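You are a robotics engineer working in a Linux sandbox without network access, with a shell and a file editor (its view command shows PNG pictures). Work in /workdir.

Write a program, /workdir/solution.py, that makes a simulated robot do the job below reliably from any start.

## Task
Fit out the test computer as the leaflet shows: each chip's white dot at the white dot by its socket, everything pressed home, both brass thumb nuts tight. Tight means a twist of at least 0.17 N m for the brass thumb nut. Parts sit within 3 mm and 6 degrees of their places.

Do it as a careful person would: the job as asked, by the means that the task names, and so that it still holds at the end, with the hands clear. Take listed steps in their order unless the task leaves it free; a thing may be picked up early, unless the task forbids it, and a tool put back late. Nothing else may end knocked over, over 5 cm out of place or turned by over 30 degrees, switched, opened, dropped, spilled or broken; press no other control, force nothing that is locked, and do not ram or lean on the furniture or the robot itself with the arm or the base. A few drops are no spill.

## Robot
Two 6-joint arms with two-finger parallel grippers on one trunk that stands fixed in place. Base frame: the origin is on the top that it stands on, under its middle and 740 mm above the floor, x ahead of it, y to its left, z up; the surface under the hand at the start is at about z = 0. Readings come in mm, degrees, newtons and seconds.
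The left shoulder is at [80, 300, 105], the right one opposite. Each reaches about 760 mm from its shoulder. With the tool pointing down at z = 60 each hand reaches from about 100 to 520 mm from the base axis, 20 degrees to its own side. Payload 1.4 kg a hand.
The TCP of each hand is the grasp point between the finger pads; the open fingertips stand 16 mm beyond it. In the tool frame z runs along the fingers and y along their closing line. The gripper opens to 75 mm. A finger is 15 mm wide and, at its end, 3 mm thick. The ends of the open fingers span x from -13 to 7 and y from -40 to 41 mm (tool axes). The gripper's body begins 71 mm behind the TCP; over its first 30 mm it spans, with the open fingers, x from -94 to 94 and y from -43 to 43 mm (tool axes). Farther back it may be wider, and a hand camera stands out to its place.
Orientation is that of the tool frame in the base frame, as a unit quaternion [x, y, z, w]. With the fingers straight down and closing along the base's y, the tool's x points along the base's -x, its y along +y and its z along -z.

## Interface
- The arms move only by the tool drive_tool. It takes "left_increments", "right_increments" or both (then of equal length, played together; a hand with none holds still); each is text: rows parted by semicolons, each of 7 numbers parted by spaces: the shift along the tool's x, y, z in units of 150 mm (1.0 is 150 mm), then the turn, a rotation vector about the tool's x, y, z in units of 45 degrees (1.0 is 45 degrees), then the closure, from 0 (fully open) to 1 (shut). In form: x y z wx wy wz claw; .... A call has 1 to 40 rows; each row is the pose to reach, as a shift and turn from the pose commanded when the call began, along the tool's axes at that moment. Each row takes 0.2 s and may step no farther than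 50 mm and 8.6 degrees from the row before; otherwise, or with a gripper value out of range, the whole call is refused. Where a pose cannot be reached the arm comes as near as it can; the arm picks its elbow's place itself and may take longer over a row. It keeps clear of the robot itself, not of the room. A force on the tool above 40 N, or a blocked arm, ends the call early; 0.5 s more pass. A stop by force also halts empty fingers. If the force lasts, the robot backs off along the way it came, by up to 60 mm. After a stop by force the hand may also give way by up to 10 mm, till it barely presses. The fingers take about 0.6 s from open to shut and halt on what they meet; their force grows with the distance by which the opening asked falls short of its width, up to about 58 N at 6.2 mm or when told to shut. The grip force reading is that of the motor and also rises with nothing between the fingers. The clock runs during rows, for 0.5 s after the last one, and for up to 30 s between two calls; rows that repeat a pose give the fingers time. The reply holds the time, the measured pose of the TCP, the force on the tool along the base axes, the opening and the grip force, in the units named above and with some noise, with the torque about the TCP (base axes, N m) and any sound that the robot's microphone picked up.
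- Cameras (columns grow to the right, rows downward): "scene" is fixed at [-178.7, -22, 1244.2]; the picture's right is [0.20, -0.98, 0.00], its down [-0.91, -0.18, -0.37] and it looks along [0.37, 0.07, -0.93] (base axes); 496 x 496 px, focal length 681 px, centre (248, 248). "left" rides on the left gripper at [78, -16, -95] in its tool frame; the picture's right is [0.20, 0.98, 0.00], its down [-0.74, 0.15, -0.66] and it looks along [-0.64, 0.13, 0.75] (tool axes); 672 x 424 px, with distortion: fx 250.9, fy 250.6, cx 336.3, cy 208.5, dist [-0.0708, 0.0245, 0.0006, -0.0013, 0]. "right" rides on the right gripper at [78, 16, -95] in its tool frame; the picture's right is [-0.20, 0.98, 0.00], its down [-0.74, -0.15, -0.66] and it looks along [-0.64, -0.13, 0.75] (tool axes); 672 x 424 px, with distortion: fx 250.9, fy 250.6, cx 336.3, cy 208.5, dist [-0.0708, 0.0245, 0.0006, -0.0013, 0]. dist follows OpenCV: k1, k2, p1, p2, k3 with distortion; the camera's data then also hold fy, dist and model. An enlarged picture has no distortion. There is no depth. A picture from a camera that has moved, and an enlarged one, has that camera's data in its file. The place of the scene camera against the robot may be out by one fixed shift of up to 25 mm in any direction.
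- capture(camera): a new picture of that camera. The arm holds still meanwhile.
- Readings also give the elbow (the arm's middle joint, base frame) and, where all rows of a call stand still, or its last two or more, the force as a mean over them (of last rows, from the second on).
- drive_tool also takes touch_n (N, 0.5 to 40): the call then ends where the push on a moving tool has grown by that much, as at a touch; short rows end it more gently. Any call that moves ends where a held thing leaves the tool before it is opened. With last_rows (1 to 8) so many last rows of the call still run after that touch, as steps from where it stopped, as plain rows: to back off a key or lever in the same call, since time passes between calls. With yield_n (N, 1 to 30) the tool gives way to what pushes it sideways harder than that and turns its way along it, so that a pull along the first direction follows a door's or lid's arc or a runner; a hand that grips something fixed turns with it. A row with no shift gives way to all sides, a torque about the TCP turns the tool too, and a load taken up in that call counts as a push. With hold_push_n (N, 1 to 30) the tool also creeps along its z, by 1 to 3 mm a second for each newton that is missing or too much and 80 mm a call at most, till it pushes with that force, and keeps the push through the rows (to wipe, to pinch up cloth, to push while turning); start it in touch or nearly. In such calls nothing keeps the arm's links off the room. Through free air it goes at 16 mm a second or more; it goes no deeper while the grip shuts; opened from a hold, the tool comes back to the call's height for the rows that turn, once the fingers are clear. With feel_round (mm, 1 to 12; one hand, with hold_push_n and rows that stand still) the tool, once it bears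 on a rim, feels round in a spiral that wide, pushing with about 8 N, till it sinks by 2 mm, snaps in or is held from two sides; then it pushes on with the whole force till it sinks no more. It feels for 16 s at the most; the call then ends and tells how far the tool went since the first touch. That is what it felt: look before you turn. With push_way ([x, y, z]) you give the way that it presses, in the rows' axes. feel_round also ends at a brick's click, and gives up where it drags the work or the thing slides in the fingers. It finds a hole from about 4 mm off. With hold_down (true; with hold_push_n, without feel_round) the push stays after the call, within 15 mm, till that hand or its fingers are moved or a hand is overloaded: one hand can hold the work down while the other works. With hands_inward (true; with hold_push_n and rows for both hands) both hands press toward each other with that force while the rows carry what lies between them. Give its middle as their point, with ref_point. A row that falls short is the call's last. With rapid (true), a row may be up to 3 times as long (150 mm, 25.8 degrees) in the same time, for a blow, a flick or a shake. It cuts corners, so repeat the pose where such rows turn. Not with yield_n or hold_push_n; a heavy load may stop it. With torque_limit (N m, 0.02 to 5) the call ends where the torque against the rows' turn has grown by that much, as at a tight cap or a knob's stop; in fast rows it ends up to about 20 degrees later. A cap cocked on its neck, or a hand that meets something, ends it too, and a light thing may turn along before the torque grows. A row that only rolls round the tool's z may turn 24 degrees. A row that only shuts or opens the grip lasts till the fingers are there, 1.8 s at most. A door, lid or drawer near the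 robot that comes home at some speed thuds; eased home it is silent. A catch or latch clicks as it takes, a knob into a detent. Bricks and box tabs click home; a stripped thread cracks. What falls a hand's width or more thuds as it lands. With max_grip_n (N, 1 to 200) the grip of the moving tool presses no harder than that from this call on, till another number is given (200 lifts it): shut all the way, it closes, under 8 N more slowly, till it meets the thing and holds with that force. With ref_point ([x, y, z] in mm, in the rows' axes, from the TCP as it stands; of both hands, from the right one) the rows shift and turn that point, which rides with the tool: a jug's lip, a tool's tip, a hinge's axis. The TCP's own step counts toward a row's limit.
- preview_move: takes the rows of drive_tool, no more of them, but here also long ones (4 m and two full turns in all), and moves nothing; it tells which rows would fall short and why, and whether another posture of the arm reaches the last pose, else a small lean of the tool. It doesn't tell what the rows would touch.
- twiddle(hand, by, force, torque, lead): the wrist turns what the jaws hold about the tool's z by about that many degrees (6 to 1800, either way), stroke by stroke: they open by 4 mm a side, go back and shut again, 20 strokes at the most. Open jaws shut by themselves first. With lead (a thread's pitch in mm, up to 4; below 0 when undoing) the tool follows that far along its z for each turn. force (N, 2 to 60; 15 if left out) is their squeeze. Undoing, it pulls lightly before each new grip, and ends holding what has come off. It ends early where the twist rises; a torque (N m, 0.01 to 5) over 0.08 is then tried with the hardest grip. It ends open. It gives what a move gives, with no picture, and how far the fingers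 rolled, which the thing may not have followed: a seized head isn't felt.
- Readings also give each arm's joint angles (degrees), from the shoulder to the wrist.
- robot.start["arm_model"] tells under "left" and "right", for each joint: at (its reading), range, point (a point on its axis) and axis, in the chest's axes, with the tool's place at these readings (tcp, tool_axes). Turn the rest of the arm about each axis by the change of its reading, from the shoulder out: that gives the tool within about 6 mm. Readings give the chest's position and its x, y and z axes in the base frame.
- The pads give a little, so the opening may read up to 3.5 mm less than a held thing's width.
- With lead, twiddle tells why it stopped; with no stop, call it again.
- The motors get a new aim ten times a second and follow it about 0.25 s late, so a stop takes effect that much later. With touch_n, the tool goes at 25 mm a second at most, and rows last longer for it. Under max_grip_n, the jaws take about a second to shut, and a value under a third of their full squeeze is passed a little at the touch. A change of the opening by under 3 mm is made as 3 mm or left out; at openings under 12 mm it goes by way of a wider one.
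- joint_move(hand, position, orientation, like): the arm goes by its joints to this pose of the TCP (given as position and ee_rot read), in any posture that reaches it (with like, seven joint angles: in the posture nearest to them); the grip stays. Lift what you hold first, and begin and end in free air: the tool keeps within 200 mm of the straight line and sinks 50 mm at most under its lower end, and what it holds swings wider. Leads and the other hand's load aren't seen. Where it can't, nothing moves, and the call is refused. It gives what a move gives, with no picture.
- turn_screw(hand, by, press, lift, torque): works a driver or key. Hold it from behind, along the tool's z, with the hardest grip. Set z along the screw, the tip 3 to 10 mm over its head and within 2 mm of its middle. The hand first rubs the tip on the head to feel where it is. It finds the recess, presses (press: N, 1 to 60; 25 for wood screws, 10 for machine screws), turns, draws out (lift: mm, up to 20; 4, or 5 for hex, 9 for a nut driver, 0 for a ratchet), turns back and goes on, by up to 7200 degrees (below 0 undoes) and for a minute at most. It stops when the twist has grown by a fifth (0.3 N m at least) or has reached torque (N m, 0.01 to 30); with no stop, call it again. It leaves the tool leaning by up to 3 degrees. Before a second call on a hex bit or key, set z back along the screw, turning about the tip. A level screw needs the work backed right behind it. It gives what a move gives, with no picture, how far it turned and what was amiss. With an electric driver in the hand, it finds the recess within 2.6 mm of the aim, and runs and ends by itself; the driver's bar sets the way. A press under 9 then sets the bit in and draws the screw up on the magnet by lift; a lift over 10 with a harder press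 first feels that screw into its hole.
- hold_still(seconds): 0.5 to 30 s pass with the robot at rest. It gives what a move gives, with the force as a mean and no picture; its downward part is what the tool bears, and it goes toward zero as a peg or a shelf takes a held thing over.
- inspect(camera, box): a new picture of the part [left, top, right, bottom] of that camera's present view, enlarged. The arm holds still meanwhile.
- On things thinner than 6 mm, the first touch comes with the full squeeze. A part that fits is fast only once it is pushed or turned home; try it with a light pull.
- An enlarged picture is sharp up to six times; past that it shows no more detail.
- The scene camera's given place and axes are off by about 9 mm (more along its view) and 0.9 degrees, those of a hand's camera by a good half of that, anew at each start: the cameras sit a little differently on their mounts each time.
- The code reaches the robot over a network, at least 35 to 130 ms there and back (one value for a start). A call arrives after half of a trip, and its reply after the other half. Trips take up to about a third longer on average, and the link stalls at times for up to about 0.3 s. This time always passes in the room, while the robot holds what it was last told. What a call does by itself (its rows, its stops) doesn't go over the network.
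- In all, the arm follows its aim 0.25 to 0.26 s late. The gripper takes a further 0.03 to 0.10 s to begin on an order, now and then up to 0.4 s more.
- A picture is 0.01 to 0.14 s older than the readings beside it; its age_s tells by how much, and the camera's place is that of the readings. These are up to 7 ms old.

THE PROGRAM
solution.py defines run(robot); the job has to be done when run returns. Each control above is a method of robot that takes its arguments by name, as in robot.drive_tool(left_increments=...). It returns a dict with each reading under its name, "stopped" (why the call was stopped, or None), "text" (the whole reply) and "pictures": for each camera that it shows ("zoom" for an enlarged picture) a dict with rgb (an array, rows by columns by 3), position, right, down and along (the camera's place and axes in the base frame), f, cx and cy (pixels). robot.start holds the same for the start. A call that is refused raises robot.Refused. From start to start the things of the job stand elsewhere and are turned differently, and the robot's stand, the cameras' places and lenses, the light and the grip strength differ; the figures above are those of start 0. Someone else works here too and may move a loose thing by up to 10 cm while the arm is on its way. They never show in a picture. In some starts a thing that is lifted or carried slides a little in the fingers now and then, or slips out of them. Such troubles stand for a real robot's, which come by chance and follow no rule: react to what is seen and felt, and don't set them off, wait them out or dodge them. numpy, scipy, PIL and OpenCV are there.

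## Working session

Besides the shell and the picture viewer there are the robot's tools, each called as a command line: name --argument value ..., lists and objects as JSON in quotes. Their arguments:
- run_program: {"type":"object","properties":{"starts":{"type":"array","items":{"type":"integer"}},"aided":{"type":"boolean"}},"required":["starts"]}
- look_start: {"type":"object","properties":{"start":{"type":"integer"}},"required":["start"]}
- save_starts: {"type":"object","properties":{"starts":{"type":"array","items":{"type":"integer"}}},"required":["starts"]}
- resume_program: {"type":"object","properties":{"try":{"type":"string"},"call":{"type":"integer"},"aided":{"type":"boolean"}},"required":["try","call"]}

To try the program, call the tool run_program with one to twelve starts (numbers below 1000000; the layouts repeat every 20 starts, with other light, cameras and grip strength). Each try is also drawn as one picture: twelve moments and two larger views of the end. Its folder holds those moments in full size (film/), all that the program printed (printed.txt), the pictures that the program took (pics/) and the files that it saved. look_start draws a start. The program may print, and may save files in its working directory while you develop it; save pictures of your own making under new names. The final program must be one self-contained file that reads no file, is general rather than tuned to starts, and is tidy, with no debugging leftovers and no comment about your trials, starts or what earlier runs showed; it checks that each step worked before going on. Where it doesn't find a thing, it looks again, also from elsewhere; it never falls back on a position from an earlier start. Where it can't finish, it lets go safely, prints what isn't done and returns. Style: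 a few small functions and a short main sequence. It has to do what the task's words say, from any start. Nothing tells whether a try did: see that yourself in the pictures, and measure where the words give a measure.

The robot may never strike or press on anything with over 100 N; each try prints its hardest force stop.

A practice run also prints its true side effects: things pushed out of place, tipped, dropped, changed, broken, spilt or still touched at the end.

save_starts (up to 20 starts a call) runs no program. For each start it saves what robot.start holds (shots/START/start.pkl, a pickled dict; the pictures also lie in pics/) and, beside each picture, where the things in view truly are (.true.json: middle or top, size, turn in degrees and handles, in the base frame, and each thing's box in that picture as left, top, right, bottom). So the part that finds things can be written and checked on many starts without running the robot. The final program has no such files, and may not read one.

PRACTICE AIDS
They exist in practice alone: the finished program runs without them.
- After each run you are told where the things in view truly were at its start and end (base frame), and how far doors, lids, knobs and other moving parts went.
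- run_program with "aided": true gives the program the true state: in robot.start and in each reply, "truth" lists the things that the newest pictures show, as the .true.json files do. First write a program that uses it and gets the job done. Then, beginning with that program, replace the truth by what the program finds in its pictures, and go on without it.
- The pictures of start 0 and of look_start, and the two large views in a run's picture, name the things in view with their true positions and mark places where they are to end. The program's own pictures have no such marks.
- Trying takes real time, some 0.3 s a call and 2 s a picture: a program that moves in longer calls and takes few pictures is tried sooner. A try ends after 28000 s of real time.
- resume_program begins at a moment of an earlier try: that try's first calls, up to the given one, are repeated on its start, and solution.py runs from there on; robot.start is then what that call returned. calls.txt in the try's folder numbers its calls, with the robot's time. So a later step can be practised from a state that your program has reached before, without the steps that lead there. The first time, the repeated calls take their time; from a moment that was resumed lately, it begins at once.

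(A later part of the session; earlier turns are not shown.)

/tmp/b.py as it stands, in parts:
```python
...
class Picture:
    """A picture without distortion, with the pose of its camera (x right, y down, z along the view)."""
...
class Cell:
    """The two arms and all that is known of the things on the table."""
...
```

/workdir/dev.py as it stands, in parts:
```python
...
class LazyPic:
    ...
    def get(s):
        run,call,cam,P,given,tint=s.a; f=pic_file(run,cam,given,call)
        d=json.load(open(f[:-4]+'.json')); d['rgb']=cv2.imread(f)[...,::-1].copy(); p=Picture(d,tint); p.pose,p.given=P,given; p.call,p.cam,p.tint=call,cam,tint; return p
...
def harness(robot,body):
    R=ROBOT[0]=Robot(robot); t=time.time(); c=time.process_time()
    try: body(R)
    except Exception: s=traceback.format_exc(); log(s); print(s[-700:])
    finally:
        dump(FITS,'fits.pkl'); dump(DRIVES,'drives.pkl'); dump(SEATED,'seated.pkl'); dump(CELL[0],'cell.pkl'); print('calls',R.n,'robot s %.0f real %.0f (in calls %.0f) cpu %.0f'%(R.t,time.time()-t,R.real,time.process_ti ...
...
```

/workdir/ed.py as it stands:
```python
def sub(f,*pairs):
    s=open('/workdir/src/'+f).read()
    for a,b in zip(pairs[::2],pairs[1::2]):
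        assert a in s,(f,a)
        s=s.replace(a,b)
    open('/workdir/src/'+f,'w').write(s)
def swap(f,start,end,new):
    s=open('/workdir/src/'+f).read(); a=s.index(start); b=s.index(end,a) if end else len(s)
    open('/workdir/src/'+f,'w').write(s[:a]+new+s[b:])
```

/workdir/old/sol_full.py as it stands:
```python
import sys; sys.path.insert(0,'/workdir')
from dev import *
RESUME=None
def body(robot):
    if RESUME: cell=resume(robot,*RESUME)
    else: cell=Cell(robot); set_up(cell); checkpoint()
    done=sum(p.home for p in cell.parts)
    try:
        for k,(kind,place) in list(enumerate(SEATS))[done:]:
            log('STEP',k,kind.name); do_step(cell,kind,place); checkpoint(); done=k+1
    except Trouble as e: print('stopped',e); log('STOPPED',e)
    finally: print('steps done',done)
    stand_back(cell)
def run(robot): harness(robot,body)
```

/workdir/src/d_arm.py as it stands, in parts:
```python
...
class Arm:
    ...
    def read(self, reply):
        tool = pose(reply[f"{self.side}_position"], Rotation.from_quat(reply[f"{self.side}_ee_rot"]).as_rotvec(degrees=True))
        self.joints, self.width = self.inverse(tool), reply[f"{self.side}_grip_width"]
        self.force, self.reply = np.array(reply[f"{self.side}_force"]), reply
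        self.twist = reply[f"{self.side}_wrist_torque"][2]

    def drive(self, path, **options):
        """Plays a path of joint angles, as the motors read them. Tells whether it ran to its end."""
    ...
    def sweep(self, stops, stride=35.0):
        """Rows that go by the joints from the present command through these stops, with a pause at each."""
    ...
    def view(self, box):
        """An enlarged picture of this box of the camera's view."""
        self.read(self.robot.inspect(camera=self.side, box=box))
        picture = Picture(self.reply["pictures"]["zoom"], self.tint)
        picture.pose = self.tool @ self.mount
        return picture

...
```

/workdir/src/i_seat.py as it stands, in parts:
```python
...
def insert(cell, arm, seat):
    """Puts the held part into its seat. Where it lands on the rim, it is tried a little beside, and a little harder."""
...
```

run_program --starts '[42,45,48,52,53,57,58,59,50,47,55,64]' --aided true

```text
start 42: the program ran to its end; ended at 9 s after 4 calls; force stops 0; side effects: none; picture: runs/067_start42/film.png
truly, at the start (base frame, mm): card clamp bar middle [479.0, 227.0, 4.0], turned -16.0 degrees; processor chip middle [255.0, 386.0, 16.0], turned -83.0 degrees; video chip middle [340.0, 438.0, 16.0], turned 97.0 degrees; test rom chip middle [246.0, 459.0, 16.0], turned 97.0 degrees; test rom chip middle [292.0, 458.0, 16.0], turned -83.0 degrees; clock chip middle [300.0, 390.0, 18.0], turned -83.0 degrees; heat sink middle [81.0, 447.0, 6.0], turned 29.0 degrees; blade fuse middle [146.0, 128.0, 3.0], turned 146.0 degrees; blade fuse middle [358.0, 357.0, 3.0], turned 45.0 degrees; memory module middle [158.0, -41.0, 20.0], turned -96.0 degrees; memory module middle [186.0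, -44.0, 20.0], turned -96.0 degrees; memory module middle [214.0, -47.0, 20.0], turned -96.0 degrees; memory module middle [242.0, -50.0, 20.0], turned -96.0 degrees; blue plug-in card middle [311.0, -57.0, 41.0], turned -96.0 degrees; yellow plug-in card middle [345.0, -61.0, 41.0], turned -96.0 degrees; red plug-in card middle [277.0, -54.0, 41.0], turned -96.0 degrees
truly, at the end (base frame, mm): card clamp bar middle [479.0, 227.0, 4.0], turned -16.0 degrees; processor chip middle [255.0, 386.0, 16.0], turned -83.0 degrees; video chip middle [340.0, 438.0, 16.0], turned 97.0 degrees; test rom chip middle [246.0, 459.0, 16.0], turned 97.0 degrees; test rom chip middle [292.0, 458.0, 16.0], turned -83.0 degrees; clock chip middle [300.0, 390.0, 18.0], turned -83.0 degrees; heat sink middle [81.0, 447.0, 6.0], turned 29.0 degrees; blade fuse middle [146.0, 128.0, 3.0], turned 146.0 degrees; blade fuse middle [358.0, 357.0, 3.0], turned 45.0 degrees; memory module middle [158.0, -41.0, 20.0], turned -96.0 degrees; memory module middle [186.0, -44.0, 20.0], turned -96.0 degrees; memory module middle [214.0, -47.0, 20.0], turned -96.0 degrees; yellow plug-in card middle [345.0, -61.0, 41.0], turned -96.0 degrees; brass thumb nut middle [466.0, 114.0, 7.0], turned 24.0 degrees; brass thumb nut middle [449.0, 35.0, 7.0], turned -5.0 degrees; test computer board middle [315.0, 180.0, 51.0], turned -90.0 degrees
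Traceback (most recent call last):
  File "/workdir/dev.py", line 140, in harness
    try: body(R)
         ~~~~^^^
  File "solution.py", line 6, in body
    else: cell=Cell(robot); set_up(cell); checkpoint()
                            ~~~~~~^^^^^^
  File "/workdir/all.py", line 1908, in set_up
  File "/workdir/all.py", line 973, in calibrate
  File "/workdir/all.py", line 983, in sight_board
  File "/workdir/all.py", line 704, in look
  File "/workdir/all.py", line 697, in view
  File "/workdir/all.py", line 615, in read
KeyError: 'left_position'

calls 4 robot s 8 real 6 (in calls 3) cpu 1

start 45: the program ran to its end; ended at 8 s after 4 calls; force stops 0; side effects: none; picture: runs/067_start45/film.png
truly, at the start (base frame, mm): card clamp bar middle [464.0, 65.0, 4.0], turned -12.0 degrees; processor chip middle [233.0, 273.0, 16.0], turned -97.0 degrees; video chip middle [328.0, 302.0, 16.0], turned 83.0 degrees; test rom chip middle [243.0, 346.0, 16.0], turned 83.0 degrees; test rom chip middle [287.0, 334.0, 16.0], turned -97.0 degrees; clock chip middle [278.0, 266.0, 18.0], turned -97.0 degrees; heat sink middle [487.0, 285.0, 6.0], turned -128.0 degrees; blade fuse middle [489.0, 213.0, 3.0], turned 84.0 degrees; blade fuse middle [86.0, 84.0, 3.0], turned 151.0 degrees; memory module middle [269.0, -258.0, 20.0], turned -74.0 degrees; memory module middle [295.0, -251.0, 20.0], turned -74.0 degrees; memory module middle [322.0, -243.0, 20.0], turned -74.0 degrees; memory module middle [349.0, -235.0, 20.0], turned -74.0 degrees; blue plug-in card middle [416.0, -216.0, 41.0], turned -74.0 degrees; yellow plug-in card middle [449.0, -206.0, 41.0], turned -74.0 degrees; red plug-in card middle [384.0, -225.0, 41.0], turned -74.0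 degrees
truly, at the end (base frame, mm): card clamp bar middle [464.0, 65.0, 4.0], turned -12.0 degrees; processor chip middle [233.0, 273.0, 16.0], turned -97.0 degrees; video chip middle [328.0, 302.0, 16.0], turned 83.0 degrees; test rom chip middle [243.0, 346.0, 16.0], turned 83.0 degrees; test rom chip middle [287.0, 334.0, 16.0], turned -97.0 degrees; clock chip middle [278.0, 266.0, 18.0], turned -97.0 degrees; heat sink middle [487.0, 285.0, 6.0], turned -128.0 degrees; blade fuse middle [489.0, 213.0, 3.0], turned 84.0 degrees; blade fuse middle [86.0, 84.0, 3.0], turned 151.0 degrees; memory module middle [269.0, -258.0, 20.0], turned -74.0 degrees; memory module middle [295.0, -251.0, 20.0], turned -74.0 degrees; memory module middle [322.0, -243.0, 20.0], turned -74.0 degrees; memory module middle [349.0, -235.0, 20.0], turned -74.0 degrees; blue plug-in card middle [416.0, -216.0, 41.0], turned -74.0 degrees; yellow plug-in card middle [449.0, -206.0, 41.0], turned -74.0 degrees; red plug-in card middle [384.0, -225.0, 41.0], turned -74.0 degrees
Traceback (most recent call last):
  File "/workdir/dev.py", line 140, in harness
    try: body(R)
         ~~~~^^^
  File "solution.py", line 6, in body
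    else: cell=Cell(robot); set_up(cell); checkpoint()
                            ~~~~~~^^^^^^
  File "/workdir/all.py", line 1908, in set_up
  File "/workdir/all.py", line 973, in calibrate
  File "/workdir/all.py", line 983, in sight_board
  File "/workdir/all.py", line 704, in look
  File "/workdir/all.py", line 697, in view
  File "/workdir/all.py", line 615, in read
KeyError: 'left_position'

calls 4 robot s 8 real 6 (in calls 3) cpu 1

start 48: the program ran to its end; ended at 9 s after 4 calls; force stops 0; side effects: none; picture: runs/067_start48/film.png
truly, at the start (base frame, mm): card clamp bar middle [472.0, 277.0, 4.0], turned 11.0 degrees; processor chip middle [240.0, 422.0, 16.0], turned -90.0 degrees; video chip middle [330.0, 463.0, 16.0], turned 90.0 degrees; test rom chip middle [240.0, 496.0, 16.0], turned 90.0 degrees; test rom chip middle [285.0, 489.0, 16.0], turned -90.0 degrees; clock chip middle [305.0, 407.0, 12.0], turned 106.0 degrees; heat sink middle [463.0, 471.0, 6.0], turned -91.0 degrees; blade fuse middle [328.0, 574.0, 3.0], turned -137.0 degrees; blade fuse middle [273.0, 568.0, 3.0], turned 95.0 degrees; memory module middle [218.0, -53.0, 20.0], turned -76.0 degrees; memory module middle [245.0, -46.0, 20.0], turned -76.0 degrees; memory module middle [272.0, -40.0, 20.0], turned -76.0 degrees; memory module middle [300.0, -33.0, 20.0], turned -76.0 degrees; blue plug-in card middle [367.0, -17.0, 41.0], turned -76.0 degrees; yellow plug-in card middle [400.0, -9.0, 41.0], turned -76.0 degrees; red plug-in card middle [334.0, -25.0, 41.0], turned -76.0 degrees
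truly, at the end (base frame, mm): card clamp bar middle [472.0, 277.0, 4.0], turned 11.0 degrees; processor chip middle [240.0, 422.0, 16.0], turned -90.0 degrees; video chip middle [330.0, 463.0, 16.0], turned 90.0 degrees; test rom chip middle [240.0, 496.0, 16.0], turned 90.0 degrees; test rom chip middle [285.0, 489.0, 16.0], turned -90.0 degrees; clock chip middle [305.0, 407.0, 12.0], turned 106.0 degrees; heat sink middle [463.0, 471.0, 6.0], turned -91.0 degrees; blade fuse middle [328.0, 574.0, 3.0], turned -137.0 degrees; blade fuse middle [273.0, 568.0, 3.0], turned 95.0 degrees; memory module middle [218.0, -53.0, 20.0], turned -76.0 degrees; memory module middle [245.0, -46.0, 20.0], turned -76.0 degrees; memory module middle [272.0, -40.0, 20.0], turned -76.0 degrees; memory module middle [300.0, -33.0, 20.0], turned -76.0 degrees; blue plug-in card middle [367.0, -17.0, 41.0], turned -76.0 degrees; yellow plug-in card middle [400.0, -9.0, 41.0], turned -76.0 degrees; red plug-in card middle [334.0, -25.0, 41.0], turned -76.0 degrees
Traceback (most recent call last):
  File "/workdir/dev.py", line 140, in harness
    try: body(R)
         ~~~~^^^
  File "solution.py", line 6, in body
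    else: cell=Cell(robot); set_up(cell); checkpoint()
                            ~~~~~~^^^^^^
  File "/workdir/all.py", line 1908, in set_up
  File "/workdir/all.py", line 973, in calibrate
  File "/workdir/all.py", line 983, in sight_board
  File "/workdir/all.py", line 704, in look
  File "/workdir/all.py", line 697, in view
  File "/workdir/all.py", line 615, in read
KeyError: 'left_position'

calls 4 robot s 9 real 6 (in calls 3) cpu 1

start 52: the program ran to its end; ended at 8 s after 4 calls; force stops 0; side effects: none; picture: runs/067_start52/film.png
truly, at the start (base frame, mm): card clamp bar middle [469.0, 103.0, 4.0], turned 22.0 degrees; processor chip middle [257.0, 223.0, 16.0], turned -89.0 degrees; video chip middle [346.0, 266.0, 16.0], turned 91.0 degrees; test rom chip middle [255.0, 297.0, 16.0], turned 91.0 degrees; test rom chip middle [300.0, 291.0, 16.0], turned -89.0 degrees; clock chip middle [302.0, 223.0, 18.0], turned -89.0 degrees; heat sink middle [365.0, 380.0, 6.0], turned -166.0 degrees; blade fuse middle [395.0, 259.0, 9.0], turned 137.0 degrees; blade fuse middle [296.0, 362.0, 3.0], turned 15.0 degrees; memory module middle [228.0, -255.0, 20.0], turned -83.0 degrees; memory module middle [256.0, -251.0, 20.0], turned -83.0 degrees; memory module middle [284.0, -248.0, 20.0], turned -83.0 degrees; memory module middle [311.0, -245.0, 20.0], turned -83.0 degrees; blue plug-in card middle [381.0, -236.0, 41.0], turned -83.0 degrees; yellow plug-in card middle [414.0, -232.0, 41.0], turned -83.0 degrees; red plug-in card middle [347.0, -240.0, 41.0], turned -83.0 degrees
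truly, at the end (base frame, mm): card clamp bar middle [469.0, 103.0, 4.0], turned 22.0 degrees; video chip middle [346.0, 266.0, 16.0], turned 91.0 degrees; test rom chip middle [255.0, 297.0, 16.0], turned 91.0 degrees; test rom chip middle [300.0, 291.0, 16.0], turned -89.0 degrees; clock chip middle [302.0, 223.0, 18.0], turned -89.0 degrees; heat sink middle [365.0, 380.0, 6.0], turned -166.0 degrees; blade fuse middle [395.0, 259.0, 9.0], turned 137.0 degrees; blade fuse middle [296.0, 362.0, 3.0], turned 15.0 degrees; memory module middle [228.0, -255.0, 20.0], turned -83.0 degrees; memory module middle [256.0, -251.0, 20.0], turned -83.0 degrees; memory module middle [284.0, -248.0, 20.0], turned -83.0 degrees; memory module middle [311.0, -245.0, 20.0], turned -83.0 degrees; blue plug-in card middle [381.0, -236.0, 41.0], turned -83.0 degrees; yellow plug-in card middle [414.0, -232.0, 41.0], turned -83.0 degrees; red plug-in card middle [347.0, -240.0, 41.0], turned -83.0 degrees; brass thumb nut middle [472.0, -109.0, 7.0], turned -118.0 degrees
Traceback (most recent call last):
  File "/workdir/dev.py", line 140, in harness
    try: body(R)
         ~~~~^^^
  File "solution.py", line 6, in body
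    else: cell=Cell(robot); set_up(cell); checkpoint()
                            ~~~~~~^^^^^^
  File "/workdir/all.py", line 1908, in set_up
  File "/workdir/all.py", line 973, in calibrate
  File "/workdir/all.py", line 983, in sight_board
  File "/workdir/all.py", line 704, in look
  File "/workdir/all.py", line 697, in view
  File "/workdir/all.py", line 615, in read
KeyError: 'left_position'

calls 4 robot s 7 real 6 (in calls 3) cpu 1

start 53: the program ran to its end; ended at 8 s after 4 calls; force stops 0; side effects: none; picture: runs/067_start53/film.png
truly, at the start (base frame, mm): card clamp bar middle [467.0, 111.0, 4.0], turned 20.0 degrees; processor chip middle [244.0, 211.0, 16.0], turned -86.0 degrees; video chip middle [331.0, 257.0, 16.0], turned 94.0 degrees; test rom chip middle [239.0, 284.0, 16.0], turned 94.0 degrees; test rom chip middle [285.0, 280.0, 16.0], turned -86.0 degrees; clock chip middle [289.0, 212.0, 18.0], turned -86.0 degrees; heat sink middle [474.0, 253.0, 6.0], turned -95.0 degrees; blade fuse middle [256.0, 391.0, 3.0], turned -31.0 degrees; blade fuse middle [164.0, 208.0, 3.0], turned -29.0 degrees; memory module middle [159.0, -190.0, 20.0], turned -86.0 degrees; memory module middle [187.0, -188.0, 20.0], turned -86.0 degrees; memory module middle [215.0, -186.0, 20.0], turned -86.0 degrees; memory module middle [242.0, -184.0, 20.0], turned -86.0 degrees; blue plug-in card middle [312.0, -179.0, 41.0], turned -86.0 degrees; yellow plug-in card middle [346.0, -177.0, 41.0], turned -86.0 degrees; red plug-in card middle [278.0, -181.0, 41.0], turned -86.0 degrees
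truly, at the end (base frame, mm): card clamp bar middle [467.0, 111.0, 4.0], turned 20.0 degrees; processor chip middle [244.0, 211.0, 16.0], turned -86.0 degrees; video chip middle [331.0, 257.0, 16.0], turned 94.0 degrees; test rom chip middle [239.0, 284.0, 16.0], turned 94.0 degrees; test rom chip middle [285.0, 280.0, 16.0], turned -86.0 degrees; clock chip middle [289.0, 212.0, 18.0], turned -86.0 degrees; heat sink middle [474.0, 253.0, 6.0], turned -95.0 degrees; blade fuse middle [164.0, 208.0, 3.0], turned -29.0 degrees; memory module middle [159.0, -190.0, 20.0], turned -86.0 degrees; memory module middle [187.0, -188.0, 20.0], turned -86.0 degrees; memory module middle [215.0, -186.0, 20.0], turned -86.0 degrees; memory module middle [242.0, -184.0, 20.0], turned -86.0 degrees; blue plug-in card middle [312.0, -179.0, 41.0], turned -86.0 degrees; yellow plug-in card middle [346.0, -177.0, 41.0], turned -86.0 degrees; red plug-in card middle [278.0, -181.0, 41.0], turned -86.0 degrees; brass thumb nut middle [462.0, -31.0, 7.0], turned -172.0 degrees
Traceback (most recent call last):
  File "/workdir/dev.py", line 140, in harness
    try: body(R)
         ~~~~^^^
  File "solution.py", line 6, in body
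    else: cell=Cell(robot); set_up(cell); checkpoint()
                            ~~~~~~^^^^^^
  File "/workdir/all.py", line 1908, in set_up
  File "/workdir/all.py", line 973, in calibrate
  File "/workdir/all.py", line 983, in sight_board
  File "/workdir/all.py", line 704, in look
  File "/workdir/all.py", line 697, in view
  File "/workdir/all.py", line 615, in read
KeyError: 'left_position'

calls 4 robot s 8 real 6 (in calls 3) cpu 1

start 57: the program ran to its end; ended at 8 s after 4 calls; force stops 0; side effects: none; picture: runs/067_start57/film.png
truly, at the start (base frame, mm): card clamp bar middle [451.0, 208.0, 4.0], turned 5.0 degrees; processor chip middle [197.0, 369.0, 16.0], turned -93.0 degrees; video chip middle [289.0, 404.0, 16.0], turned 87.0 degrees; test rom chip middle [201.0, 442.0, 16.0], turned 87.0 degrees; test rom chip middle [246.0, 433.0, 16.0], turned -93.0 degrees; clock chip middle [242.0, 365.0, 18.0], turned -93.0 degrees; heat sink middle [413.0, 514.0, 6.0], turned 10.0 degrees; blade fuse middle [418.0, 357.0, 3.0], turned -165.0 degrees; blade fuse middle [337.0, 498.0, 3.0], turned -59.0 degrees; memory module middle [165.0, -73.0, 20.0], turned -82.0 degrees; memory module middle [193.0, -69.0, 20.0], turned -82.0 degrees; memory module middle [221.0, -65.0, 20.0], turned -82.0 degrees; memory module middle [249.0, -61.0, 20.0], turned -82.0 degrees; blue plug-in card middle [318.0, -52.0, 41.0], turned -82.0 degrees; yellow plug-in card middle [351.0, -47.0, 41.0], turned -82.0 degrees; red plug-in card middle [284.0, -56.0, 41.0], turned -82.0 degrees
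truly, at the end (base frame, mm): card clamp bar middle [451.0, 208.0, 4.0], turned 5.0 degrees; processor chip middle [197.0, 369.0, 16.0], turned -93.0 degrees; video chip middle [289.0, 404.0, 16.0], turned 87.0 degrees; test rom chip middle [201.0, 442.0, 16.0], turned 87.0 degrees; test rom chip middle [246.0, 433.0, 16.0], turned -93.0 degrees; clock chip middle [242.0, 365.0, 18.0], turned -93.0 degrees; heat sink middle [413.0, 514.0, 6.0], turned 10.0 degrees; blade fuse middle [418.0, 357.0, 3.0], turned -165.0 degrees; blade fuse middle [337.0, 498.0, 3.0], turned -59.0 degrees; memory module middle [165.0, -73.0, 20.0], turned -82.0 degrees; memory module middle [193.0, -69.0, 20.0], turned -82.0 degrees; memory module middle [221.0, -65.0, 20.0], turned -82.0 degrees; memory module middle [249.0, -61.0, 20.0], turned -82.0 degrees; blue plug-in card middle [318.0, -52.0, 41.0], turned -82.0 degrees; yellow plug-in card middle [351.0, -47.0, 41.0], turned -82.0 degrees; red plug-in card middle [284.0, -56.0, 41.0], turned -82.0 degrees
Traceback (most recent call last):
  File "/workdir/dev.py", line 140, in harness
    try: body(R)
         ~~~~^^^
  File "solution.py", line 6, in body
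    else: cell=Cell(robot); set_up(cell); checkpoint()
                            ~~~~~~^^^^^^
  File "/workdir/all.py", line 1908, in set_up
  File "/workdir/all.py", line 973, in calibrate
  File "/workdir/all.py", line 983, in sight_board
  File "/workdir/all.py", line 704, in look
  File "/workdir/all.py", line 697, in view
  File "/workdir/all.py", line 615, in read
KeyError: 'left_position'

calls 4 robot s 8 real 6 (in calls 3) cpu 1

start 58: the program ran to its end; ended at 11 s after 4 calls; force stops 0; side effects: none; picture: runs/067_start58/film.png
truly, at the start (base frame, mm): card clamp bar middle [469.0, 451.0, 4.0], turned -16.0 degrees; processor chip middle [240.0, 522.0, 16.0], turned -90.0 degrees; video chip middle [330.0, 563.0, 16.0], turned 90.0 degrees; test rom chip middle [240.0, 596.0, 16.0], turned 90.0 degrees; test rom chip middle [285.0, 589.0, 16.0], turned -90.0 degrees; clock chip middle [285.0, 521.0, 18.0], turned -90.0 degrees; heat sink middle [153.0, 441.0, 6.0], turned 42.0 degrees; blade fuse middle [461.0, 554.0, 3.0], turned -167.0 degrees; memory module middle [198.0, 71.0, 20.0], turned -87.0 degrees; memory module middle [226.0, 73.0, 20.0], turned -87.0 degrees; memory module middle [254.0, 74.0, 20.0], turned -87.0 degrees; memory module middle [282.0, 76.0, 20.0], turned -87.0 degrees; blue plug-in card middle [351.0, 79.0, 41.0], turned -87.0 degrees; yellow plug-in card middle [385.0, 81.0, 41.0], turned -87.0 degrees; red plug-in card middle [317.0, 77.0, 41.0], turned -87.0 degrees; brass thumb nut middle [470.0, 258.0, 7.0], turned -99.0 degrees
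truly, at the end (base frame, mm): card clamp bar middle [469.0, 451.0, 4.0], turned -16.0 degrees; processor chip middle [240.0, 522.0, 16.0], turned -90.0 degrees; video chip middle [330.0, 563.0, 16.0], turned 90.0 degrees; test rom chip middle [240.0, 596.0, 16.0], turned 90.0 degrees; test rom chip middle [285.0, 589.0, 16.0], turned -90.0 degrees; clock chip middle [285.0, 521.0, 18.0], turned -90.0 degrees; heat sink middle [153.0, 441.0, 6.0], turned 42.0 degrees; blade fuse middle [461.0, 554.0, 3.0], turned -167.0 degrees; memory module middle [198.0, 71.0, 20.0], turned -87.0 degrees; memory module middle [226.0, 73.0, 20.0], turned -87.0 degrees; memory module middle [254.0, 74.0, 20.0], turned -87.0 degrees; memory module middle [282.0, 76.0, 20.0], turned -87.0 degrees; blue plug-in card middle [351.0, 79.0, 41.0], turned -87.0 degrees; yellow plug-in card middle [385.0, 81.0, 41.0], turned -87.0 degrees; red plug-in card middle [317.0, 77.0, 41.0], turned -87.0 degrees; brass thumb nut middle [470.0, 258.0, 7.0], turned -99.0 degrees
Traceback (most recent call last):
  File "/workdir/dev.py", line 140, in harness
    try: body(R)
         ~~~~^^^
  File "solution.py", line 6, in body
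    else: cell=Cell(robot); set_up(cell); checkpoint()
                            ~~~~~~^^^^^^
  File "/workdir/all.py", line 1908, in set_up
  File "/workdir/all.py", line 973, in calibrate
  File "/workdir/all.py", line 983, in sight_board
  File "/workdir/all.py", line 704, in look
  File "/workdir/all.py", line 697, in view
  File "/workdir/all.py", line 615, in read
KeyError: 'left_position'

calls 4 robot s 11 real 8 (in calls 3) cpu 3

start 59: the program ran to its end; ended at 12 s after 4 calls; force stops 0; side effects: none; picture: runs/067_start59/film.png
truly, at the start (base frame, mm): card clamp bar middle [427.0, 225.0, 4.0], turned -14.0 degrees; processor chip middle [73.0, 457.0, 16.0], turned -88.0 degrees; video chip middle [162.0, 500.0, 16.0], turned 92.0 degrees; test rom chip middle [71.0, 531.0, 16.0], turned 92.0 degrees; test rom chip middle [116.0, 525.0, 16.0], turned -88.0 degrees; clock chip middle [118.0, 457.0, 18.0], turned -88.0 degrees; heat sink middle [304.0, 540.0, 6.0], turned -97.0 degrees; blade fuse middle [372.0, 481.0, 3.0], turned -97.0 degrees; blade fuse middle [110.0, 624.0, 3.0], turned -1.0 degrees; memory module middle [124.0, 62.0, 20.0], turned -100.0 degrees; memory module middle [152.0, 57.0, 20.0], turned -100.0 degrees; memory module middle [179.0, 52.0, 20.0], turned -100.0 degrees; memory module middle [207.0, 47.0, 20.0], turned -100.0 degrees; blue plug-in card middle [276.0, 36.0, 41.0], turned -100.0 degrees; yellow plug-in card middle [309.0, 30.0, 41.0], turned -100.0 degrees; red plug-in card middle [242.0, 41.0, 41.0], turned -100.0 degrees
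truly, at the end (base frame, mm): card clamp bar middle [427.0, 225.0, 4.0], turned -14.0 degrees; processor chip middle [73.0, 457.0, 16.0], turned -88.0 degrees; video chip middle [162.0, 500.0, 16.0], turned 92.0 degrees; test rom chip middle [71.0, 531.0, 16.0], turned 92.0 degrees; test rom chip middle [116.0, 525.0, 16.0], turned -88.0 degrees; clock chip middle [118.0, 457.0, 18.0], turned -88.0 degrees; heat sink middle [304.0, 540.0, 6.0], turned -97.0 degrees; blade fuse middle [372.0, 481.0, 3.0], turned -97.0 degrees; blade fuse middle [110.0, 624.0, 3.0], turned -1.0 degrees; memory module middle [124.0, 62.0, 20.0], turned -100.0 degrees; memory module middle [152.0, 57.0, 20.0], turned -100.0 degrees; memory module middle [179.0, 52.0, 20.0], turned -100.0 degrees; memory module middle [207.0, 47.0, 20.0], turned -100.0 degrees; blue plug-in card middle [276.0, 36.0, 41.0], turned -100.0 degrees; yellow plug-in card middle [309.0, 30.0, 41.0], turned -100.0 degrees; red plug-in card middle [242.0, 41.0, 41.0], turned -100.0 degrees
Traceback (most recent call last):
  File "/workdir/dev.py", line 140, in harness
    try: body(R)
         ~~~~^^^
  File "solution.py", line 6, in body
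    else: cell=Cell(robot); set_up(cell); checkpoint()
                            ~~~~~~^^^^^^
  File "/workdir/all.py", line 1908, in set_up
  File "/workdir/all.py", line 973, in calibrate
  File "/workdir/all.py", line 983, in sight_board
  File "/workdir/all.py", line 704, in look
  File "/workdir/all.py", line 697, in view
  File "/workdir/all.py", line 615, in read
KeyError: 'left_position'

calls 4 robot s 12 real 9 (in calls 4) cpu 3

start 50: the program ran to its end; ended at 12 s after 4 calls; force stops 0; side effects: none; picture: runs/067_start50/film.png
truly, at the start (base frame, mm): card clamp bar middle [467.0, 375.0, 4.0], turned 6.0 degrees; processor chip middle [123.0, 545.0, 16.0], turned -96.0 degrees; video chip middle [217.0, 575.0, 16.0], turned 84.0 degrees; test rom chip middle [131.0, 618.0, 16.0], turned 84.0 degrees; test rom chip middle [175.0, 606.0, 16.0], turned -96.0 degrees; clock chip middle [168.0, 539.0, 18.0], turned -96.0 degrees; heat sink middle [132.0, 379.0, 6.0], turned 172.0 degrees; blade fuse middle [134.0, 691.0, 3.0], turned -45.0 degrees; blade fuse middle [227.0, 492.0, 4.0], turned -166.0 degrees; memory module middle [181.0, 64.0, 20.0], turned -86.0 degrees; memory module middle [209.0, 66.0, 20.0], turned -86.0 degrees; memory module middle [237.0, 68.0, 20.0], turned -86.0 degrees; memory module middle [265.0, 71.0, 20.0], turned -86.0 degrees; blue plug-in card middle [334.0, 76.0, 41.0], turned -86.0 degrees; yellow plug-in card middle [368.0, 78.0, 41.0], turned -86.0 degrees; red plug-in card middle [301.0, 73.0, 41.0], turned -86.0 degrees
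truly, at the end (base frame, mm): card clamp bar middle [467.0, 375.0, 4.0], turned 6.0 degrees; processor chip middle [123.0, 545.0, 16.0], turned -96.0 degrees; video chip middle [217.0, 575.0, 16.0], turned 84.0 degrees; test rom chip middle [131.0, 618.0, 16.0], turned 84.0 degrees; test rom chip middle [175.0, 606.0, 16.0], turned -96.0 degrees; clock chip middle [168.0, 539.0, 18.0], turned -96.0 degrees; heat sink middle [132.0, 379.0, 6.0], turned 172.0 degrees; blade fuse middle [134.0, 691.0, 3.0], turned -45.0 degrees; blade fuse middle [227.0, 492.0, 4.0], turned -166.0 degrees; memory module middle [181.0, 64.0, 20.0], turned -86.0 degrees; memory module middle [209.0, 66.0, 20.0], turned -86.0 degrees; memory module middle [237.0, 68.0, 20.0], turned -86.0 degrees; memory module middle [265.0, 71.0, 20.0], turned -86.0 degrees; blue plug-in card middle [334.0, 76.0, 41.0], turned -86.0 degrees; yellow plug-in card middle [368.0, 78.0, 41.0], turned -86.0 degrees; red plug-in card middle [301.0, 73.0, 41.0], turned -86.0 degrees
Traceback (most recent call last):
  File "/workdir/dev.py", line 140, in harness
    try: body(R)
         ~~~~^^^
  File "solution.py", line 6, in body
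    else: cell=Cell(robot); set_up(cell); checkpoint()
                            ~~~~~~^^^^^^
  File "/workdir/all.py", line 1908, in set_up
  File "/workdir/all.py", line 973, in calibrate
  File "/workdir/all.py", line 983, in sight_board
  File "/workdir/all.py", line 704, in look
  File "/workdir/all.py", line 697, in view
  File "/workdir/all.py", line 615, in read
KeyError: 'left_position'

calls 4 robot s 12 real 9 (in calls 4) cpu 3

start 47: the program ran to its end; ended at 7 s after 4 calls; force stops 0; side effects: none; picture: runs/067_start47/film.png
truly, at the start (base frame, mm): card clamp bar middle [471.0, 41.0, 4.0], turned -23.0 degrees; processor chip middle [243.0, 260.0, 16.0], turned -87.0 degrees; video chip middle [331.0, 305.0, 16.0], turned 93.0 degrees; test rom chip middle [240.0, 334.0, 16.0], turned 93.0 degrees; test rom chip middle [285.0, 329.0, 16.0], turned -87.0 degrees; clock chip middle [312.0, 244.0, 19.0], turned 154.0 degrees; heat sink middle [475.0, 259.0, 6.0], turned 94.0 degrees; blade fuse middle [180.0, 313.0, 3.0], turned -113.0 degrees; blade fuse middle [92.0, 89.0, 3.0], turned 68.0 degrees; memory module middle [202.0, -192.0, 20.0], turned -98.0 degrees; memory module middle [230.0, -195.0, 20.0], turned -98.0 degrees; memory module middle [257.0, -199.0, 20.0], turned -98.0 degrees; memory module middle [285.0, -203.0, 20.0], turned -98.0 degrees; blue plug-in card middle [354.0, -212.0, 41.0], turned -98.0 degrees; yellow plug-in card middle [388.0, -217.0, 41.0], turned -98.0 degrees; red plug-in card middle [321.0, -208.0, 41.0], turned -98.0 degrees
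truly, at the end (base frame, mm): card clamp bar middle [471.0, 41.0, 4.0], turned -23.0 degrees; processor chip middle [243.0, 260.0, 16.0], turned -87.0 degrees; video chip middle [331.0, 305.0, 16.0], turned 93.0 degrees; test rom chip middle [240.0, 334.0, 16.0], turned 93.0 degrees; test rom chip middle [285.0, 329.0, 16.0], turned -87.0 degrees; clock chip middle [312.0, 244.0, 19.0], turned 154.0 degrees; heat sink middle [475.0, 259.0, 6.0], turned 94.0 degrees; blade fuse middle [180.0, 313.0, 3.0], turned -113.0 degrees; blade fuse middle [92.0, 89.0, 3.0], turned 68.0 degrees; memory module middle [202.0, -192.0, 20.0], turned -98.0 degrees; memory module middle [230.0, -195.0, 20.0], turned -98.0 degrees; memory module middle [257.0, -199.0, 20.0], turned -98.0 degrees; memory module middle [285.0, -203.0, 20.0], turned -98.0 degrees; blue plug-in card middle [354.0, -212.0, 41.0], turned -98.0 degrees; yellow plug-in card middle [388.0, -217.0, 41.0], turned -98.0 degrees; red plug-in card middle [321.0, -208.0, 41.0], turned -98.0 degrees
Traceback (most recent call last):
  File "/workdir/dev.py", line 140, in harness
    try: body(R)
         ~~~~^^^
  File "solution.py", line 6, in body
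    else: cell=Cell(robot); set_up(cell); checkpoint()
                            ~~~~~~^^^^^^
  File "/workdir/all.py", line 1908, in set_up
  File "/workdir/all.py", line 973, in calibrate
  File "/workdir/all.py", line 983, in sight_board
  File "/workdir/all.py", line 704, in look
  File "/workdir/all.py", line 697, in view
  File "/workdir/all.py", line 615, in read
KeyError: 'left_position'

calls 4 robot s 7 real 5 (in calls 3) cpu 1

start 55: the program ran to its end; ended at 11 s after 4 calls; force stops 0; side effects: none; picture: runs/067_start55/film.png
truly, at the start (base frame, mm): card clamp bar middle [151.0, 489.0, 4.0], turned -139.0 degrees; processor chip middle [245.0, 593.0, 16.0], turned -106.0 degrees; video chip middle [343.0, 607.0, 16.0], turned 74.0 degrees; test rom chip middle [265.0, 664.0, 16.0], turned 74.0 degrees; test rom chip middle [307.0, 645.0, 16.0], turned -106.0 degrees; clock chip middle [288.0, 580.0, 18.0], turned -106.0 degrees; heat sink middle [137.0, 336.0, 6.0], turned 92.0 degrees; blade fuse middle [474.0, 453.0, 3.0], turned 146.0 degrees; blade fuse middle [415.0, 595.0, 9.0], turned 28.0 degrees; memory module middle [108.0, 87.0, 20.0], turned -95.0 degrees; memory module middle [136.0, 85.0, 20.0], turned -95.0 degrees; memory module middle [163.0, 82.0, 20.0], turned -95.0 degrees; memory module middle [191.0, 80.0, 20.0], turned -95.0 degrees; blue plug-in card middle [261.0, 74.0, 41.0], turned -95.0 degrees; yellow plug-in card middle [295.0, 71.0, 41.0], turned -95.0 degrees; red plug-in card middle [227.0, 77.0, 41.0], turned -95.0 degrees
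truly, at the end (base frame, mm): card clamp bar middle [151.0, 489.0, 4.0], turned -139.0 degrees; processor chip middle [245.0, 593.0, 16.0], turned -106.0 degrees; video chip middle [343.0, 607.0, 16.0], turned 74.0 degrees; test rom chip middle [265.0, 664.0, 16.0], turned 74.0 degrees; test rom chip middle [307.0, 645.0, 16.0], turned -106.0 degrees; clock chip middle [288.0, 580.0, 18.0], turned -106.0 degrees; blade fuse middle [474.0, 453.0, 3.0], turned 146.0 degrees; blade fuse middle [415.0, 595.0, 9.0], turned 28.0 degrees; memory module middle [108.0, 87.0, 20.0], turned -95.0 degrees; memory module middle [136.0, 85.0, 20.0], turned -95.0 degrees; memory module middle [163.0, 82.0, 20.0], turned -95.0 degrees; memory module middle [191.0, 80.0, 20.0], turned -95.0 degrees; blue plug-in card middle [261.0, 74.0, 41.0], turned -95.0 degrees; yellow plug-in card middle [295.0, 71.0, 41.0], turned -95.0 degrees; red plug-in card middle [227.0, 77.0, 41.0], turned -95.0 degrees; brass thumb nut middle [414.0, 161.0, 7.0], turned 139.0 degrees
Traceback (most recent call last):
  File "/workdir/dev.py", line 140, in harness
    try: body(R)
         ~~~~^^^
  File "solution.py", line 6, in body
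    else: cell=Cell(robot); set_up(cell); checkpoint()
                            ~~~~~~^^^^^^
  File "/workdir/all.py", line 1908, in set_up
  File "/workdir/all.py", line 973, in calibrate
  File "/workdir/all.py", line 983, in sight_board
  File "/workdir/all.py", line 704, in look
  File "/workdir/all.py", line 697, in view
  File "/workdir/all.py", line 615, in read
KeyError: 'left_position'

calls 4 robot s 11 real 11 (in calls 3) cpu 2

start 64: the program ran to its end; ended at 7 s after 4 calls; force stops 0; side effects: none; picture: runs/067_start64/film.png
truly, at the start (base frame, mm): card clamp bar middle [463.0, 92.0, 4.0], turned 8.0 degrees; processor chip middle [235.0, 256.0, 16.0], turned -101.0 degrees; video chip middle [331.0, 280.0, 16.0], turned 79.0 degrees; test rom chip middle [249.0, 329.0, 16.0], turned 79.0 degrees; test rom chip middle [292.0, 314.0, 16.0], turned -101.0 degrees; clock chip middle [279.0, 247.0, 18.0], turned -101.0 degrees; heat sink middle [532.0, 330.0, 6.0], turned -73.0 degrees; blade fuse middle [467.0, 247.0, 3.0], turned 121.0 degrees; blade fuse middle [155.0, 254.0, 3.0], turned -51.0 degrees; memory module middle [189.0, -211.0, 20.0], turned -85.0 degrees; memory module middle [217.0, -209.0, 20.0], turned -85.0 degrees; memory module middle [245.0, -207.0, 20.0], turned -85.0 degrees; memory module middle [273.0, -204.0, 20.0], turned -85.0 degrees; blue plug-in card middle [342.0, -199.0, 41.0], turned -85.0 degrees; yellow plug-in card middle [376.0, -196.0, 41.0], turned -85.0 degrees; red plug-in card middle [308.0, -201.0, 41.0], turned -85.0 degrees
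truly, at the end (base frame, mm): card clamp bar middle [463.0, 92.0, 4.0], turned 8.0 degrees; processor chip middle [235.0, 256.0, 16.0], turned -101.0 degrees; video chip middle [331.0, 280.0, 16.0], turned 79.0 degrees; test rom chip middle [249.0, 329.0, 16.0], turned 79.0 degrees; test rom chip middle [292.0, 314.0, 16.0], turned -101.0 degrees; clock chip middle [279.0, 247.0, 18.0], turned -101.0 degrees; heat sink middle [532.0, 330.0, 6.0], turned -73.0 degrees; blade fuse middle [467.0, 247.0, 3.0], turned 121.0 degrees; blade fuse middle [155.0, 254.0, 3.0], turned -51.0 degrees; memory module middle [189.0, -211.0, 20.0], turned -85.0 degrees; memory module middle [217.0, -209.0, 20.0], turned -85.0 degrees; memory module middle [245.0, -207.0, 20.0], turned -85.0 degrees; memory module middle [273.0, -204.0, 20.0], turned -85.0 degrees; blue plug-in card middle [342.0, -199.0, 41.0], turned -85.0 degrees; yellow plug-in card middle [376.0, -196.0, 41.0], turned -85.0 degrees; red plug-in card middle [308.0, -201.0, 41.0], turned -85.0 degrees
Traceback (most recent call last):
  File "/workdir/dev.py", line 140, in harness
    try: body(R)
         ~~~~^^^
  File "solution.py", line 6, in body
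    else: cell=Cell(robot); set_up(cell); checkpoint()
                            ~~~~~~^^^^^^
  File "/workdir/all.py", line 1908, in set_up
  File "/workdir/all.py", line 973, in calibrate
  File "/workdir/all.py", line 983, in sight_board
  File "/workdir/all.py", line 704, in look
  File "/workdir/all.py", line 697, in view
  File "/workdir/all.py", line 615, in read
KeyError: 'left_position'

calls 4 robot s 7 real 6 (in calls 3) cpu 1
```

```bash
cd /workdir; python - <<'E'
from ed import *
sub('d_arm.py','''        self.read(self.robot.inspect(camera=self.side, box=box))
        picture = Picture(self.reply["pictures"]["zoom"], self.tint)
''','''        picture = Picture(self.robot.inspect(camera=self.side, box=box)["pictures"]["zoom"], self.tint)
''')
E
cat > solution.py <<'E'
import sys; sys.path.insert(0,'/workdir')
from dev import *
def body(robot):
    cell=Cell(robot); arm=cell.arms[0]
    for j in (PARKED,SHOWING,SHOWING+(0,0,0,0,0,60),SHOWING+(-42,0,0,0,0,-60),WATCHING*(-1,1,1,1,1,1)):
        arm.drive(arm.sweep([j])); T=arm.tool; o=[list(arm.reply.get('pictures',{}))]
        for k in range(2):
            r=robot.inspect(camera='left',box=[0,0,672,424]); o.append(gap(T@arm.nominal_mount,Picture(r['pictures']['zoom']).pose))
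        arm.read(robot.hold_still(seconds=0.5)); print(*o,'creep',gap(T,arm.tool))
    print(list(r))
def run(robot): harness(robot,body)
E
```

```text
(no output)
```

run_program --starts '[42]' --aided true

```text
start 42: the program ran to its end; ended at 20 s after 20 calls; force stops 0; side effects: none; picture: runs/068_start42/film.png
truly, at the start (base frame, mm): card clamp bar middle [479.0, 227.0, 4.0], turned -16.0 degrees; processor chip middle [255.0, 386.0, 16.0], turned -83.0 degrees; video chip middle [340.0, 438.0, 16.0], turned 97.0 degrees; test rom chip middle [246.0, 459.0, 16.0], turned 97.0 degrees; test rom chip middle [292.0, 458.0, 16.0], turned -83.0 degrees; clock chip middle [300.0, 390.0, 18.0], turned -83.0 degrees; heat sink middle [81.0, 447.0, 6.0], turned 29.0 degrees; blade fuse middle [146.0, 128.0, 3.0], turned 146.0 degrees; blade fuse middle [358.0, 357.0, 3.0], turned 45.0 degrees; memory module middle [158.0, -41.0, 20.0], turned -96.0 degrees; memory module middle [186.0, -44.0, 20.0], turned -96.0 degrees; memory module middle [214.0, -47.0, 20.0], turned -96.0 degrees; memory module middle [242.0, -50.0, 20.0], turned -96.0 degrees; blue plug-in card middle [311.0, -57.0, 41.0], turned -96.0 degrees; yellow plug-in card middle [345.0, -61.0, 41.0], turned -96.0 degrees; red plug-in card middle [277.0, -54.0, 41.0], turned -96.0 degrees
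truly, at the end (base frame, mm): card clamp bar middle [479.0, 227.0, 4.0], turned -16.0 degrees; processor chip middle [255.0, 386.0, 16.0], turned -83.0 degrees; video chip middle [340.0, 438.0, 16.0], turned 97.0 degrees; test rom chip middle [246.0, 459.0, 16.0], turned 97.0 degrees; test rom chip middle [292.0, 458.0, 16.0], turned -83.0 degrees; clock chip middle [300.0, 390.0, 18.0], turned -83.0 degrees; heat sink middle [81.0, 447.0, 6.0], turned 29.0 degrees; blade fuse middle [146.0, 128.0, 3.0], turned 146.0 degrees; blade fuse middle [358.0, 357.0, 3.0], turned 45.0 degrees; memory module middle [158.0, -41.0, 20.0], turned -96.0 degrees; memory module middle [186.0, -44.0, 20.0], turned -96.0 degrees; memory module middle [214.0, -47.0, 20.0], turned -96.0 degrees; memory module middle [242.0, -50.0, 20.0], turned -96.0 degrees; blue plug-in card middle [311.0, -57.0, 41.0], turned -96.0 degrees; yellow plug-in card middle [345.0, -61.0, 41.0], turned -96.0 degrees; red plug-in card middle [277.0, -54.0, 41.0], turned -96.0 degrees
[] [-0.93  0.06  0.29 -0.02  0.01 -0.  ] [-0.93  0.06  0.29 -0.02  0.02 -0.  ] creep [ 0.  0.  0. -0. -0. -0.]
[] [-0.51 -0.27  0.23  0.1   0.09 -0.03] [-0.51 -0.27  0.33  0.08  0.08 -0.03] creep [-0.  -0.1 -0.1  0.   0.   0. ]
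[] [ 0.04  1.11  0.2  -0.05 -0.01 -0.09] [ 0.04  1.11  0.2  -0.05 -0.01 -0.09] creep [ 0.1  0.1 -0.  -0.  -0.   0. ]
[] [-0.84  0.02  0.17  0.02 -0.01 -0.05] [-0.94  0.02  0.17  0.01 -0.02 -0.03] creep [-0.   0.1  0.1  0.   0.   0. ]
[] [-0.99  0.17  0.87  0.13  0.07  0.01] [-0.99  0.17  0.87  0.14  0.07  0.  ] creep [ 0.  -0.  -0.1  0.   0.   0. ]
['stopped', 'text', '0.96 times; it has an f, cx and cy of its own', 'truth', 'pictures']
calls 20 robot s 20 real 10 (in calls 10) cpu 0
```

```bash
cd /workdir; cp old/sol_full.py solution.py; python -c "import solution"
```

```text
(no output)
```

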